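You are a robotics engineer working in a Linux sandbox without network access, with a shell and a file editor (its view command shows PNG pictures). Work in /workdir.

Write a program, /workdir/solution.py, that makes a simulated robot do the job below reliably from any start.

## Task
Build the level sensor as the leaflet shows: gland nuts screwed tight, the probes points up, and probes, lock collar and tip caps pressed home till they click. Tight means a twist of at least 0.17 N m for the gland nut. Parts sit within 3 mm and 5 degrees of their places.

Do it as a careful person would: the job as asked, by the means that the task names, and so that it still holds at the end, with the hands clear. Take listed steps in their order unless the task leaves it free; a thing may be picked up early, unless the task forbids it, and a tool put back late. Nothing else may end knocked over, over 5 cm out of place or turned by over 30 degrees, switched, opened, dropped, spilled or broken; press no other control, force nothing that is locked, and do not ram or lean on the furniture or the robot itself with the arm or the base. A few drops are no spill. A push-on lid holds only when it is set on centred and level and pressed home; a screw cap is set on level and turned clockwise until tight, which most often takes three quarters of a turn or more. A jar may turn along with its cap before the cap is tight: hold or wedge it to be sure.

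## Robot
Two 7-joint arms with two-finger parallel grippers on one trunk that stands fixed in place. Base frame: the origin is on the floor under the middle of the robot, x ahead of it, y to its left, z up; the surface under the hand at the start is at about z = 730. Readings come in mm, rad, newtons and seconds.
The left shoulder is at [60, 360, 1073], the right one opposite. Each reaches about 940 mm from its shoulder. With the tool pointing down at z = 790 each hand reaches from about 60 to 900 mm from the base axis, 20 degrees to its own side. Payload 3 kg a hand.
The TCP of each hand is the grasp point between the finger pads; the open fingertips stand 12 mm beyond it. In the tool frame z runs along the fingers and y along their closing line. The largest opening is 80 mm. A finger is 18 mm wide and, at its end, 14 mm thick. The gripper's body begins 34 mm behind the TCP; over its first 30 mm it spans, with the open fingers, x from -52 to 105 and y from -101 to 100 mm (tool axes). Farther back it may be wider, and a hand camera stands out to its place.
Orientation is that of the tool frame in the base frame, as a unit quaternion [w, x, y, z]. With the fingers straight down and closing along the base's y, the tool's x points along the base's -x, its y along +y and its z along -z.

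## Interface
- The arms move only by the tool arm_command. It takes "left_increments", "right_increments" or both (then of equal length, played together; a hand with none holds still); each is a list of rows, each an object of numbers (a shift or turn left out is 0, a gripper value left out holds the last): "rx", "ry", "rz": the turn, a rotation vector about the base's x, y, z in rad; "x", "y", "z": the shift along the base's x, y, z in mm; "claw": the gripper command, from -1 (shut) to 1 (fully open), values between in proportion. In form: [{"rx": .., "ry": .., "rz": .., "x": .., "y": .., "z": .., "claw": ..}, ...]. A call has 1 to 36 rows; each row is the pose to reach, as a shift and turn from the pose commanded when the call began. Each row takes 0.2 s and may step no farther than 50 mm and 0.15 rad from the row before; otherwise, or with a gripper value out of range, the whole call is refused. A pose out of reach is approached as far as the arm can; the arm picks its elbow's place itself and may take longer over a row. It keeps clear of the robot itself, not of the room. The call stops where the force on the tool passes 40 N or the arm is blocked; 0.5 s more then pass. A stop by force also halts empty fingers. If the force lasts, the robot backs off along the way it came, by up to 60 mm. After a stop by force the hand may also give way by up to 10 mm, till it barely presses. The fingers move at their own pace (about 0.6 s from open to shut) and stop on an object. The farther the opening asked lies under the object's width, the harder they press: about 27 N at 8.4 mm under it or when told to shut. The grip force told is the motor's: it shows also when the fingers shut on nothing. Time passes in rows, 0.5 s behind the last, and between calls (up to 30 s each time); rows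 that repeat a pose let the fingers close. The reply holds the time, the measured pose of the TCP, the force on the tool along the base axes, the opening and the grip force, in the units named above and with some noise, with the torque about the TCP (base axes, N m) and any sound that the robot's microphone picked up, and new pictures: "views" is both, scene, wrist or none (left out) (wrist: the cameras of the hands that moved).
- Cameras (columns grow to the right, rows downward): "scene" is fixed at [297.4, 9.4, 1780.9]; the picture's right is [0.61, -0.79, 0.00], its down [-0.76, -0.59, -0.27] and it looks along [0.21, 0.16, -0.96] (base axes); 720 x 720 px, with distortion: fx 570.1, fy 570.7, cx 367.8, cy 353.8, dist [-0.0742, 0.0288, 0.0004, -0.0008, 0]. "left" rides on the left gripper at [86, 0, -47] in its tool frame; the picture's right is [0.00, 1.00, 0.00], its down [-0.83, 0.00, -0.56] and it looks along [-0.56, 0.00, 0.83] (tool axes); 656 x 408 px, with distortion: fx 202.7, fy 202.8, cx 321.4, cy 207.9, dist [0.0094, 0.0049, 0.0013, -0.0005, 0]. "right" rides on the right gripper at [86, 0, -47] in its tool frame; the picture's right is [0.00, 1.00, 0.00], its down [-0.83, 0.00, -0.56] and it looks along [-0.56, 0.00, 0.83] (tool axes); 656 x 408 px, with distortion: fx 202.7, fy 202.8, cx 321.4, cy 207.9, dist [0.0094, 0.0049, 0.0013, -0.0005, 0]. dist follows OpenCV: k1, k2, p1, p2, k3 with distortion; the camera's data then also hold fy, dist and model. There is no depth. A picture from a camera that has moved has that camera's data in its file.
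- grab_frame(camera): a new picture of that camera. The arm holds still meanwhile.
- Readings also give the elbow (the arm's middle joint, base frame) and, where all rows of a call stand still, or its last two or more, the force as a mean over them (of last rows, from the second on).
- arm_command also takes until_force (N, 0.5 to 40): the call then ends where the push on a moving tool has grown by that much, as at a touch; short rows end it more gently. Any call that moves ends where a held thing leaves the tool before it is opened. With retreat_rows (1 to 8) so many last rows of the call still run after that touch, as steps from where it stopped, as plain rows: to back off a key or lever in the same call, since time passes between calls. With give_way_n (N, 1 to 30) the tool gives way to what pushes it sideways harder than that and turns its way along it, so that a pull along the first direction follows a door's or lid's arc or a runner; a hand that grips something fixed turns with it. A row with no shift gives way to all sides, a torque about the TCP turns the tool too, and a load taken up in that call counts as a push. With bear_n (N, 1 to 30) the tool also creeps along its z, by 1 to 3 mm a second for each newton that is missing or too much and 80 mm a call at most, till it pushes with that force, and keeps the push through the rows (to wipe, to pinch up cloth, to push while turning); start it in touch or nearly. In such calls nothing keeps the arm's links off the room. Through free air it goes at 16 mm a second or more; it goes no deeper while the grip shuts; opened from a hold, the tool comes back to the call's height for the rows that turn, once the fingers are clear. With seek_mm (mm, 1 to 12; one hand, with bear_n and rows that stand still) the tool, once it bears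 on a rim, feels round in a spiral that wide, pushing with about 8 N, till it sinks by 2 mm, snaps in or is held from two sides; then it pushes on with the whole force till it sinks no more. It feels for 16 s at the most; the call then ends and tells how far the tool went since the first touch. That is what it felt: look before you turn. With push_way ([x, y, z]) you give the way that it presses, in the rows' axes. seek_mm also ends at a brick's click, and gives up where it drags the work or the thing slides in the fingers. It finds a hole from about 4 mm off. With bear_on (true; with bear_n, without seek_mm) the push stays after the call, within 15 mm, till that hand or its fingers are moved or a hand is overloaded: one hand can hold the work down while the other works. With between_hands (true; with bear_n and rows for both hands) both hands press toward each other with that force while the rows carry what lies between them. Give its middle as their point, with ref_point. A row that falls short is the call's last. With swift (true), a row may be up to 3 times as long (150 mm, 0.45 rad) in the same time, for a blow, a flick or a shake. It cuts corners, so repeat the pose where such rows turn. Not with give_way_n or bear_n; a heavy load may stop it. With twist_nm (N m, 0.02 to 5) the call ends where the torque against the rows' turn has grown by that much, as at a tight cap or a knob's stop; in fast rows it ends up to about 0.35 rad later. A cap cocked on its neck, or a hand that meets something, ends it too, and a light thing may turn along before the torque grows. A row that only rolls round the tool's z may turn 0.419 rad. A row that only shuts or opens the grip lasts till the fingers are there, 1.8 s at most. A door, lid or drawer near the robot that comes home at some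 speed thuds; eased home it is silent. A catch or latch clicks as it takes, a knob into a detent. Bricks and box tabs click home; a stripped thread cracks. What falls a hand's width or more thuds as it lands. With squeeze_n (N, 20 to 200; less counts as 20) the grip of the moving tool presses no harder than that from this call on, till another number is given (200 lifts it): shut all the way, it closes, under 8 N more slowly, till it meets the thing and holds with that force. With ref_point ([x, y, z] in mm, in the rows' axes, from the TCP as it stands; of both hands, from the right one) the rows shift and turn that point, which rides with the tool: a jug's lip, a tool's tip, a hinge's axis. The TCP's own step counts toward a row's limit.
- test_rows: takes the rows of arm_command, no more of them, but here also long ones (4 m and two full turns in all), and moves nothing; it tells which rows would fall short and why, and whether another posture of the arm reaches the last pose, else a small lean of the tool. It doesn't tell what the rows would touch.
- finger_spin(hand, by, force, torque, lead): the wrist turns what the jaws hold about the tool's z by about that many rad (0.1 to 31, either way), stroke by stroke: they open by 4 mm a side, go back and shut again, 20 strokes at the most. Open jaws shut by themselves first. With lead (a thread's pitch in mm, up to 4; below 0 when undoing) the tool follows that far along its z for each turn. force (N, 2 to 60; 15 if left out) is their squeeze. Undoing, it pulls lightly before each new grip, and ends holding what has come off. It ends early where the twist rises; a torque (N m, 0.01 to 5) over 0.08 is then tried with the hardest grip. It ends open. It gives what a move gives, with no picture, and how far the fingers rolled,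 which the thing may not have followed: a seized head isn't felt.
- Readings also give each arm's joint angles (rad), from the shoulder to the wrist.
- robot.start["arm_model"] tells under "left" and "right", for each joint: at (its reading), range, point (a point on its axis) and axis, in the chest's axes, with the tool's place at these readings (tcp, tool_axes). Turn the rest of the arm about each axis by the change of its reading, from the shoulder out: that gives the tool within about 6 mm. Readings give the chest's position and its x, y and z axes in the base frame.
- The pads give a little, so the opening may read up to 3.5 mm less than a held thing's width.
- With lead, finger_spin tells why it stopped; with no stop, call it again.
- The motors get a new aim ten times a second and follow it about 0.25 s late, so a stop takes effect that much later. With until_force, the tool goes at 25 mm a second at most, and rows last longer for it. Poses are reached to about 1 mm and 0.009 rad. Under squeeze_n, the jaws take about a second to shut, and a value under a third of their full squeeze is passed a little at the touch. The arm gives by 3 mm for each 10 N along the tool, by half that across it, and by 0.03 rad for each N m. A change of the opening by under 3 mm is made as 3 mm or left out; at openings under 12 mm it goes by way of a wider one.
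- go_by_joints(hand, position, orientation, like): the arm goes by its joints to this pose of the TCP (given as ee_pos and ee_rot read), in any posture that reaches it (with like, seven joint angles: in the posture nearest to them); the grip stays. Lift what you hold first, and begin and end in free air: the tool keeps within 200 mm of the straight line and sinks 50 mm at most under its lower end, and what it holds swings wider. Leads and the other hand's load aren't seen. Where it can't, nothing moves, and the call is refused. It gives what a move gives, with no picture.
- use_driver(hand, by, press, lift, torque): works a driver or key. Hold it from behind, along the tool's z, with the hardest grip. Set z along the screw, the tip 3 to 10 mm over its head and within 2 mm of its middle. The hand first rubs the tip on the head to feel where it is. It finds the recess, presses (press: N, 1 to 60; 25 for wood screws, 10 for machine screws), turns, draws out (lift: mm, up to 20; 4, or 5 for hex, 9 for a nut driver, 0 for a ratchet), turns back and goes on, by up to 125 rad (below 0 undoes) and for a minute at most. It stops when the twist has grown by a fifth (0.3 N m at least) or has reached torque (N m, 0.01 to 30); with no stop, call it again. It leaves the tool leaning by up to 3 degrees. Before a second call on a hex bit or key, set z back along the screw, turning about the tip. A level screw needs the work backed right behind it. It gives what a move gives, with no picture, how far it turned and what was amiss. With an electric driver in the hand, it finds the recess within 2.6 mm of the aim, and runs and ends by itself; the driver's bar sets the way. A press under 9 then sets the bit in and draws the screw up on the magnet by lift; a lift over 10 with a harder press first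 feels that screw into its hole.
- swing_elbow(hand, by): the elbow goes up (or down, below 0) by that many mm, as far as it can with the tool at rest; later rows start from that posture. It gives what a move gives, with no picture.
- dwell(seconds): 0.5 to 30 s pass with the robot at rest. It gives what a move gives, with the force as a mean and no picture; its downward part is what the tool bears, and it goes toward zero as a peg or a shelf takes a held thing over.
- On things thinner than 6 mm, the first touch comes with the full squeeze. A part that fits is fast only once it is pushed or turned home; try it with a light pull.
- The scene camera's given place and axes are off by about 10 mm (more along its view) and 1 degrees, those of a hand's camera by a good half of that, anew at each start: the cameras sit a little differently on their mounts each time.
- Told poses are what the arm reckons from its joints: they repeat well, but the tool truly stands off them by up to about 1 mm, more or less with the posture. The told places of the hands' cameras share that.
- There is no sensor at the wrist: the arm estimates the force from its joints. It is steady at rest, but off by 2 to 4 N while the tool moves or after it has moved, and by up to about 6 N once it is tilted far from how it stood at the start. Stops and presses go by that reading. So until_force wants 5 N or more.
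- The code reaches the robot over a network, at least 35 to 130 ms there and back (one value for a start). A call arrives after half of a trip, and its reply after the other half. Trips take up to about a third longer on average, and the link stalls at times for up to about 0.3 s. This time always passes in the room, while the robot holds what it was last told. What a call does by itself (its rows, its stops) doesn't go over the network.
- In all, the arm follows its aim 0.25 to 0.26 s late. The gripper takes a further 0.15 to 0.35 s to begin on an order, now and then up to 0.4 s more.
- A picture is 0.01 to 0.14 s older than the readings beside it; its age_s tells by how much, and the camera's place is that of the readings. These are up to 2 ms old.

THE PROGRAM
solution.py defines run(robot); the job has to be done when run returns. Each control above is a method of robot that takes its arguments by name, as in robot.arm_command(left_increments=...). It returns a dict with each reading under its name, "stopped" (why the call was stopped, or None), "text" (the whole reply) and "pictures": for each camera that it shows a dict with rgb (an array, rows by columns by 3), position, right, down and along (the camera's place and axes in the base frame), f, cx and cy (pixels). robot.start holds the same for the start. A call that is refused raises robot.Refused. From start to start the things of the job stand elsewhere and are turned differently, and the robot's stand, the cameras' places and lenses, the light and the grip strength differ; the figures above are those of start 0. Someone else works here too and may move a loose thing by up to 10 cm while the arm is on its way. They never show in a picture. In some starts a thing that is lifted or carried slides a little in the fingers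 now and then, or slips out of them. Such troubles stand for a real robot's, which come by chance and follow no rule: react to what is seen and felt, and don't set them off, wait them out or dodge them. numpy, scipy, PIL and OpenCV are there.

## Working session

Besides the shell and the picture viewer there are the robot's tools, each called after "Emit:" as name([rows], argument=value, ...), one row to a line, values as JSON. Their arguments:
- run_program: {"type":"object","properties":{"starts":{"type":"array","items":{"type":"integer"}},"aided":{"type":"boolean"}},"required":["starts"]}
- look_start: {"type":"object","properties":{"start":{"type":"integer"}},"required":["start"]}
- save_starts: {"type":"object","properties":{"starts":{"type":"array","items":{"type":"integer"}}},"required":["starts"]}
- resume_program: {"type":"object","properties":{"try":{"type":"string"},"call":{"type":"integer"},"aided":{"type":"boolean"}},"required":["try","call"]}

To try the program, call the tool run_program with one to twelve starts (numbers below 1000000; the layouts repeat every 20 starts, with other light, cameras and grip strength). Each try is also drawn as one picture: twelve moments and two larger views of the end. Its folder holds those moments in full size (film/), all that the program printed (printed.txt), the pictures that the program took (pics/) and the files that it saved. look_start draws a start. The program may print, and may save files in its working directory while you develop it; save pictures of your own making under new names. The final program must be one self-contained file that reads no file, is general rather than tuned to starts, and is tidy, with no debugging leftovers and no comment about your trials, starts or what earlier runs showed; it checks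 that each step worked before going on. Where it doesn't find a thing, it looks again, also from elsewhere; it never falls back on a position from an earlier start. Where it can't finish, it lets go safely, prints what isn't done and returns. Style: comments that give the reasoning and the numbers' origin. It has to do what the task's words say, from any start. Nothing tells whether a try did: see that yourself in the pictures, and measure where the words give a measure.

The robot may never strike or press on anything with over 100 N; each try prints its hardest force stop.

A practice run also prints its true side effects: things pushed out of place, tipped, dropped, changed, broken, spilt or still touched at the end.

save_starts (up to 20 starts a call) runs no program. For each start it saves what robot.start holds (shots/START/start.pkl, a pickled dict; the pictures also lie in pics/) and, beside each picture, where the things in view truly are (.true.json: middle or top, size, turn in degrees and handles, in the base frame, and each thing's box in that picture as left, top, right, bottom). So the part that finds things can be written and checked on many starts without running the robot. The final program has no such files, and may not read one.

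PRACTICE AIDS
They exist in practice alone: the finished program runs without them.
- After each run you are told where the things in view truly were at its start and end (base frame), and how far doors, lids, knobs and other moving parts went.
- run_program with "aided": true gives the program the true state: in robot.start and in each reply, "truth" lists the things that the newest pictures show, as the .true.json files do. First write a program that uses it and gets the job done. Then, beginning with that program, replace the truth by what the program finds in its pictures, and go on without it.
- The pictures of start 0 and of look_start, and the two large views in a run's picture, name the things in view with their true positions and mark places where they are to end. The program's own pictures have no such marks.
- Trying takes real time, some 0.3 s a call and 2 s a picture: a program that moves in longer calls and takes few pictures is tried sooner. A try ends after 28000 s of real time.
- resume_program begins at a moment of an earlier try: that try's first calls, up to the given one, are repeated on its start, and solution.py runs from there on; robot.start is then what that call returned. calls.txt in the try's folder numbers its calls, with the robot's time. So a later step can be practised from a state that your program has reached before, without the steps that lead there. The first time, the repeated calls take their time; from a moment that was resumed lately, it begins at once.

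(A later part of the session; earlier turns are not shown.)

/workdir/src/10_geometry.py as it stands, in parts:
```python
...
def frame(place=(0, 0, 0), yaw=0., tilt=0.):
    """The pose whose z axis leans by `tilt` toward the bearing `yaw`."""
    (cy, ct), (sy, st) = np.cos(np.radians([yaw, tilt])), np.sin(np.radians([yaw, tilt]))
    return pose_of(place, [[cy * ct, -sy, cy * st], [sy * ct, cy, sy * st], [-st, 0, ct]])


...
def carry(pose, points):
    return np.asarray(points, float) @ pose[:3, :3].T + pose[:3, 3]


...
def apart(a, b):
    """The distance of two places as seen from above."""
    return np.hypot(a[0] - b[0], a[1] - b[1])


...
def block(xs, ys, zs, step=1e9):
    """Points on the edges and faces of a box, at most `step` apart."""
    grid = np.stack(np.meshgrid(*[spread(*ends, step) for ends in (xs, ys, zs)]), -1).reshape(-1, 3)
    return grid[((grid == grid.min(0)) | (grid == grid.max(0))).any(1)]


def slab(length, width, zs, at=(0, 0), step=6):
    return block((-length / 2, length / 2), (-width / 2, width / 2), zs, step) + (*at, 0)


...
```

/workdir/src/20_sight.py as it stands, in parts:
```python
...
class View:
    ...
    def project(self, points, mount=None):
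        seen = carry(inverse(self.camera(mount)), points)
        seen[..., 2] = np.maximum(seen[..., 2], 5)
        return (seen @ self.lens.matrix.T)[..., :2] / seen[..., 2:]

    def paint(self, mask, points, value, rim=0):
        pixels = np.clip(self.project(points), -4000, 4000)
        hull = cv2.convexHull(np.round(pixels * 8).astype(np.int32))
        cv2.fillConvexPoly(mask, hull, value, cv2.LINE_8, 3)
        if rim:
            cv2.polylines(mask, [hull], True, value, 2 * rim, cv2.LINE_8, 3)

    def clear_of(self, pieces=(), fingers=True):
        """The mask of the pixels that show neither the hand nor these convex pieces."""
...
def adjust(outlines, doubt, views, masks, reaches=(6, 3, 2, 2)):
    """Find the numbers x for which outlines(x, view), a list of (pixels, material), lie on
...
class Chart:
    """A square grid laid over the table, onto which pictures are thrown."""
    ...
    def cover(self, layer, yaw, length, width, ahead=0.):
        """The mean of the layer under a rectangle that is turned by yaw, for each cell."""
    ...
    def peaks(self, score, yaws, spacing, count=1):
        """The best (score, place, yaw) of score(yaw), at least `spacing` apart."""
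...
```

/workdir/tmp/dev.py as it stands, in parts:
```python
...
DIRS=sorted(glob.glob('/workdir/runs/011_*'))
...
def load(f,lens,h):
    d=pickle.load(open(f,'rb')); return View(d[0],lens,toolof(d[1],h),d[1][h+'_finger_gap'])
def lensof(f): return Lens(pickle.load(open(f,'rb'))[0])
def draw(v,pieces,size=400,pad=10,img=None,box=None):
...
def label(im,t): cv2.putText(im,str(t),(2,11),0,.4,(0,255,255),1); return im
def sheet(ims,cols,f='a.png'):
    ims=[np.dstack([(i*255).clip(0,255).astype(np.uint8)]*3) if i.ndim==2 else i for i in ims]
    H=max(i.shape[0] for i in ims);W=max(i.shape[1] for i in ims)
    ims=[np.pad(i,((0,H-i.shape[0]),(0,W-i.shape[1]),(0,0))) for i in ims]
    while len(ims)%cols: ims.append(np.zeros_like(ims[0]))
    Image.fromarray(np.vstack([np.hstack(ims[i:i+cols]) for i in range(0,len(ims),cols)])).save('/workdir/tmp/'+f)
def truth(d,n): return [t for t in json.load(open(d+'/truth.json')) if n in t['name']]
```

View /workdir/tmp/a.png

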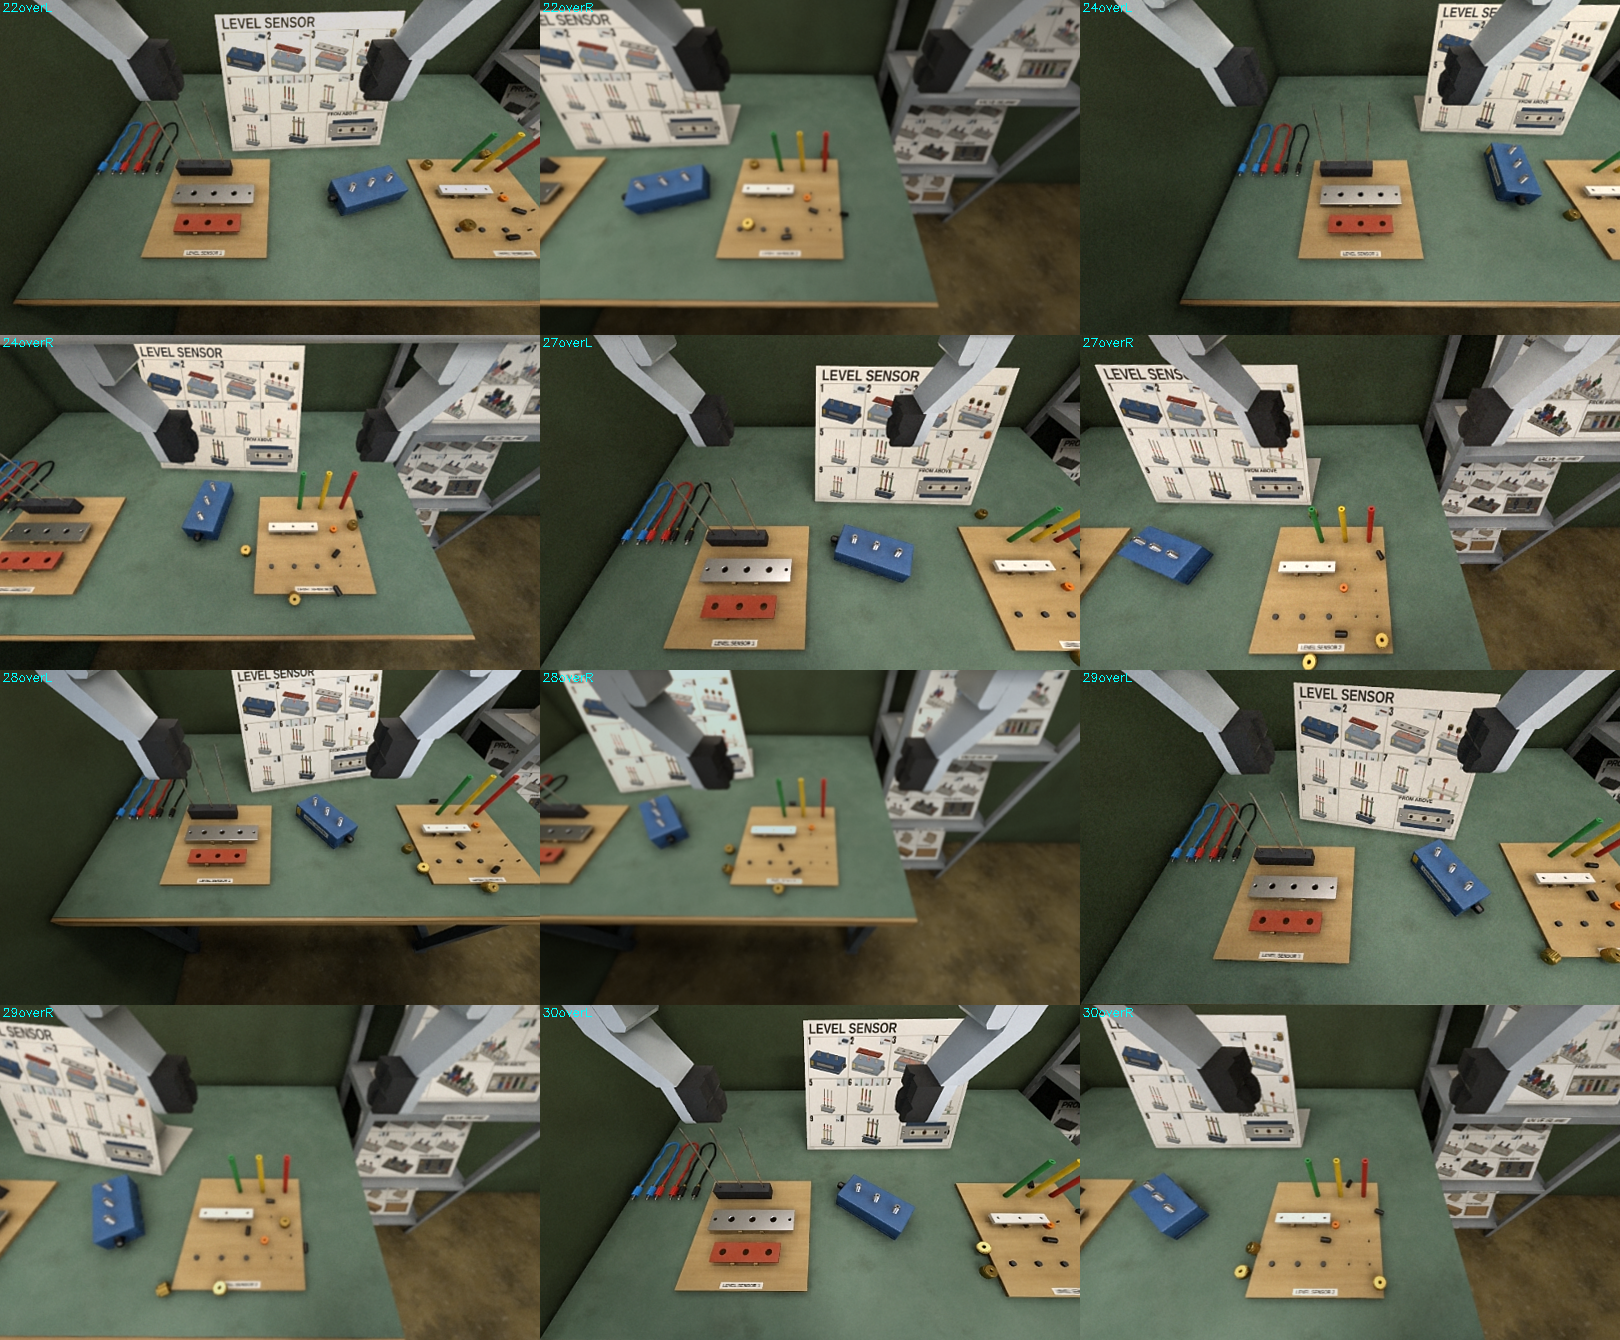

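```bash
cd /workdir && cat > tmp/t6.py <<'E'
exec(open('/workdir/tmp/dev.py').read())
cal=pickle.load(open('tmp/cal.pkl','rb'))
ims=[]
for d in DIRS:
    vs=[]
    for h,ns in (('left',['overL','b1_1','b1_2']),('right',['overR','b2_1','b2_2'])):
        lens=lensof(f'{d}/{ns[0]}.pkl'); lens.gain,lens.mount,P=cal[d,h]
        vs+=[load(f'{d}/{n}.pkl',lens,h) for n in ns]
    ms=[v.clear_of() for v in vs]
    ov=[vs[0],vs[3]]; om=[ms[0],ms[3]]
    ch=Chart((800,300),350,10); t0=time.time()
    layers={z:ch.of('white',730+z,ov,om) for z in (30,120,210)}
    low=ch.of('white',730,ov,om)
    def score(y): return sum(ch.cover(l,y,20,410,z*.466) for z,l in layers.items())/3-ch.cover(low,y,30,410,-20)
    s,p,yaw=ch.peaks(score,np.arange(-40,41,4),100)[0]
    def sheetpts(x):
        P=frame((p[0]+x[0],p[1]+x[1],730),yaw+x[2],25+x[3])
        return carry(P,block((0,.1),(-205-x[4],205+x[4]),(0,300+x[5])))
    x,sup=adjust(lambda x,v:[(v.project(sheetpts(x)),'white')],[20,20,4,3,10,20],vs,ms,(15,10,6,4,3,2,2))
    print(d[-2:],'%.2f'%s,p,yaw,x,'%.2f'%sup,time.time()-t0)
    for v in ov: ims.append(draw(v,[v.project(sheetpts(x))],250,pad=30))
sheet(ims,6)
for s in range(20):
    t=json.load(open(glob.glob(f'shots/{s}/**/*scene*.true.json',recursive=True)[0]))
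    t=[v for v in t.values() if isinstance(v,list)][0] if isinstance(t,dict) else t
    print(s,[(a['name'][:6],a['centre'][:2],a['yaw']) for a in t if a['name'] in('spacer bar','sensor head')])
E
python tmp/t6.py
```

```text
21 0.70 [840. 230.] 0 [-6.19  0.38 -1.02  1.38  4.82  0.13] 0.68 0.146956205368042
22 0.74 [720. 350.] -4 [ 13.83 -16.23   6.97   3.27   5.98   2.03] 0.81 0.14936399459838867
24 0.47 [800.  70.] -4 [  2.25 -14.86   0.96  -9.76 -18.34  -6.25] 0.55 0.1408519744873047
27 0.69 [650. 230.] -8 [ 14.86 -14.1    6.1    2.49   4.23   1.78] 0.77 0.14604616165161133
28 0.81 [880. 290.] 4 [20.17  8.95  8.56  4.41  6.84  0.  ] 0.85 0.14632654190063477
29 0.76 [680. 390.] -16 [11.43 -3.7   5.13  3.39  5.8   3.3 ] 0.85 0.14978766441345215
30 0.69 [770. 240.] 0 [-5.39  1.16 -0.04  2.89  5.53  1.45] 0.86 0.14424824714660645
31 0.69 [800. 190.] -16 [11.03 -5.06  4.96  2.95  5.23  0.33] 0.70 0.14177870750427246
32 0.82 [740. 430.] -4 [ 14.65 -24.71   7.18   3.37   5.53   2.45] 0.85 0.15297651290893555
34 0.56 [790.  80.] 32 [ 0.24 -5.59 -0.08  0.66  2.66  2.97] 0.21 0.14348745346069336
37 0.80 [810. 360.] -4 [ 18.6  -14.1    6.39   3.98   4.59   1.53] 0.87 0.13762569427490234
38 0.79 [810. 190.] 0 [ 12.62  -8.04   6.38   4.01   5.82 -23.32] 0.78 0.14772272109985352
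0 [('sensor', [614.0, 273.0], -13.0), ('spacer', [575.0, 35.0], -90.0)]
1 [('sensor', [709.0, 312.0], 133.0), ('spacer', [625.0, 35.0], -90.0)]
2 [('sensor', [574.0, 221.0], 107.0), ('spacer', [575.0, -15.0], -90.0)]
3 [('sensor', [666.0, 179.0], 1.0), ('spacer', [566.0, -115.0], -87.0)]
4 [('sensor', [625.0, 44.0], 172.0), ('spacer', [575.0, -165.0], -90.0)]
5 [('sensor', [632.0, 216.0], 162.0), ('spacer', [625.0, -15.0], -90.0)]
6 [('sensor', [410.0, 139.0], 84.0), ('spacer', [475.0, -115.0], -90.0)]
7 [('sensor', [510.0, 305.0], 70.0), ('spacer', [475.0, -15.0], -90.0)]
8 [('sensor', [704.0, 288.0], -144.0), ('spacer', [675.0, -15.0], -90.0)]
9 [('sensor', [527.0, 227.0], -152.0), ('spacer', [525.0, -15.0], -90.0)]
10 [('sensor', [565.0, 301.0], 53.0), ('spacer', [525.0, -15.0], -90.0)]
11 [('sensor', [639.0, 162.0], -38.0), ('spacer', [575.0, -65.0], -90.0)]
12 [('sensor', [571.0, 372.0], -57.0), ('spacer', [525.0, 35.0], -90.0)]
13 [('sensor', [514.0, 194.0], 3.0), ('spacer', [475.0, -65.0], -90.0)]
14 [('sensor', [699.0, 207.0], -169.0), ('spacer', [625.0, -115.0], -90.0)]
15 [('sensor', [648.0, 229.0], 40.0), ('spacer', [625.0, -115.0], -90.0)]
16 [('sensor', [655.0, 261.0], 45.0), ('spacer', [625.0, -65.0], -90.0)]
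17 [('sensor', [608.0, 250.0], -146.0), ('spacer', [625.0, -15.0], -90.0)]
18 [('sensor', [625.0, 140.0], 25.0), ('spacer', [625.0, -65.0], -90.0)]
19 [('sensor', [618.0, 357.0], 166.0), ('spacer', [575.0, 35.0], -90.0)]
```

View /workdir/tmp/a.png

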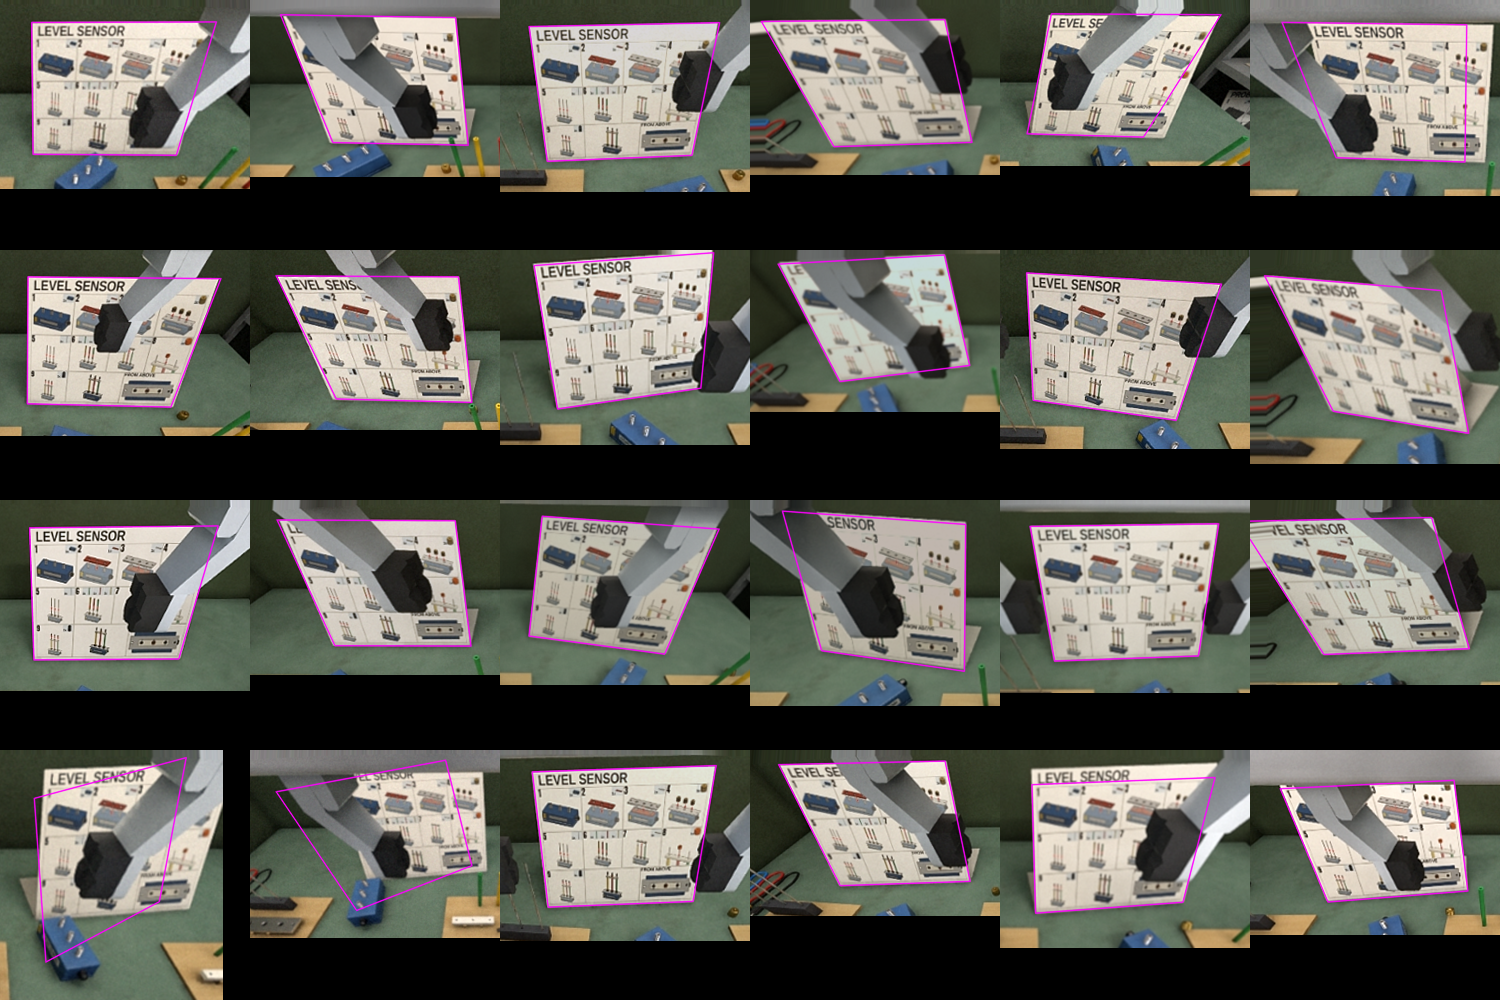

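```bash
cd /workdir && cat > tmp/t7.py <<'E'
exec(open('/workdir/tmp/dev.py').read())
cal=pickle.load(open('tmp/cal.pkl','rb'))
import collections
S=collections.defaultdict(list)
def ball(c,r): return np.array(c)+r*np.array([[i,j,k] for i in(-1,0,1) for j in(-1,0,1) for k in(-1,0,1) if (i,j,k)!=(0,0,0)])/np.linalg.norm([[i,j,k] for i in(-1,0,1) for j in(-1,0,1) for k in(-1,0,1) if (i,j,k)!=(0,0,0)],axis=1)[:,None]
def take(v,pts,name,excl=()):
    m=np.zeros(v.rgb.shape[:2],np.uint8); v.paint(m,pts,1); m&=v.clear_of(excl)
    if m.sum(): 
        a=np.c_[v.red[m>0],v.blue[m>0],v.light[m>0]]; S[name].append(a[np.random.randint(len(a),size=150)])
for d in DIRS:
    lens=lensof(f'{d}/overR.pkl'); lens.gain,lens.mount,P=cal[d,'right']
    vs=[load(f,lens,'right') for f in sorted(glob.glob(f'{d}/b2_*.pkl')+glob.glob(f'{d}/cap*.pkl')+glob.glob(f'{d}/nut*.pkl'))]
    sl=[rod(7,(739,861),a['centre'][:2]) for a in truth(d,'sleeve')]
    for v in vs:
        for a in truth(d,'nut'): take(v,ball(a['centre'],8),'nut',sl)
        for a in truth(d,'cap'): take(v,ball(a['centre'],4),'cap',sl)
        for a in truth(d,'sleeve'): take(v,rod(3.5,(745,855),a['centre'][:2]),a['name'].split()[0],[s for s in sl if apart(s.mean(0),a['centre'])>9])
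        take(v,carry(P,slab(16,108,(21,21.1),(20,40))),'spacer',sl)
        take(v,carry(P,slab(25,200,(0,.1),(-45,20))),'wood',sl)
        take(v,carry(P,slab(100,30,(-9,-8.9),(0,-200))),'table',sl)
        o=(v.red>.6)&(v.blue<-.8)&(v.clear_of(sl)>0); o=cv2.erode(o.astype(np.uint8),np.ones((3,3)))>0
    lens=lensof(f'{d}/overL.pkl'); lens.gain,lens.mount,P=cal[d,'left']
    for v in [load(f,lens,'left') for f in sorted(glob.glob(f'{d}/b1_*.pkl')+glob.glob(f'{d}/hd*.pkl'))]:
        take(v,carry(P,slab(30,126,(16,16.1),(-62,0))),'gasket'); take(v,carry(P,slab(40,170,(17,17.1),(10,0))),'plate')
        for a in truth(d,'head'): take(v,rod(30,(740,770),a['centre'][:2]),'head')
        for a in truth(d,'probe'): take(v,rod(.7,(850,930),a['centre'][:2]),'probe')
ims=[]
for k,a in S.items():
    a=np.vstack(a); print(k,[np.percentile(a[:,i],[3,10,50,90,97]).round(2).tolist() for i in range(3)])
    h1=np.histogram2d(a[:,1],a[:,0],bins=175,range=[[-2.75,.75],[-1.5,2]])[0]; h2=np.histogram2d(a[:,1],a[:,2],bins=175,range=[[-2.75,.75],[0,2.4]])[0]
    im=np.hstack([h1,h2]); im=cv2.resize((np.log1p(im)/np.log1p(im.max())*255).astype(np.uint8),None,fx=1.45,fy=1.45); im=np.dstack([im]*3)
    for b in np.arange(-2.5,.6,.5): im[int((b+2.75)/3.5*254),::4]=(255,0,0) if b else (0,255,0)
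    for r in np.arange(-1,2,.5): im[::4,int((r+1.5)/3.5*254)]=(255,0,0) if r else (0,255,0)
    for l in (0,.5,1,1.5,2): im[::4,254+int(l/2.4*254)]=(80,80,255)
    ims.append(label(im,k))
sheet(ims,3)
E
python tmp/t7.py
```

```text
nut [[-0.05, 0.15, 0.26, 0.45, 0.51], [-1.58, -1.4, -0.91, -0.56, -0.2], [0.26, 0.38, 0.68, 1.29, 1.63]]
cap [[-0.06, 0.0, 0.06, 0.23, 0.32], [-0.54, -0.35, -0.07, -0.01, 0.02], [0.12, 0.16, 0.3, 0.55, 0.69]]
yellow [[0.14, 0.22, 0.26, 0.31, 0.34], [-2.28, -2.15, -1.88, -1.33, -0.61], [0.55, 0.64, 0.86, 1.11, 1.26]]
red [[0.46, 0.89, 1.39, 1.55, 1.62], [-0.58, -0.49, -0.35, -0.21, -0.1], [0.15, 0.19, 0.25, 0.44, 0.63]]
green [[-1.08, -1.01, -0.83, -0.52, -0.13], [-1.07, -0.99, -0.86, -0.74, -0.43], [0.42, 0.48, 0.64, 0.83, 0.94]]
spacer [[-0.06, -0.03, 0.04, 0.05, 0.06], [-0.1, -0.08, -0.07, -0.04, -0.01], [1.33, 1.53, 1.82, 2.11, 2.26]]
wood [[0.16, 0.18, 0.21, 0.23, 0.24], [-0.48, -0.45, -0.42, -0.39, -0.37], [0.74, 0.96, 1.17, 1.37, 1.45]]
table [[-0.2, -0.19, -0.17, -0.15, -0.14], [-0.2, -0.19, -0.18, -0.16, -0.14], [0.7, 0.76, 0.89, 1.04, 1.11]]
gasket [[0.62, 0.72, 0.8, 0.85, 0.9], [-0.65, -0.42, -0.36, -0.31, -0.28], [0.19, 0.42, 0.61, 0.71, 0.77]]
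plate [[-0.04, -0.02, 0.03, 0.05, 0.12], [-0.18, -0.13, -0.07, 0.01, 0.05], [0.4, 0.72, 1.35, 2.03, 2.21]]
head [[-0.55, -0.41, -0.31, -0.07, 0.01], [-0.07, 0.06, 0.31, 0.36, 0.41], [0.39, 0.58, 0.84, 1.0, 1.27]]
probe [[-0.13, -0.08, 0.0, 0.07, 0.12], [-0.34, -0.28, -0.19, -0.12, -0.08], [0.48, 0.56, 0.75, 0.97, 1.11]]
```

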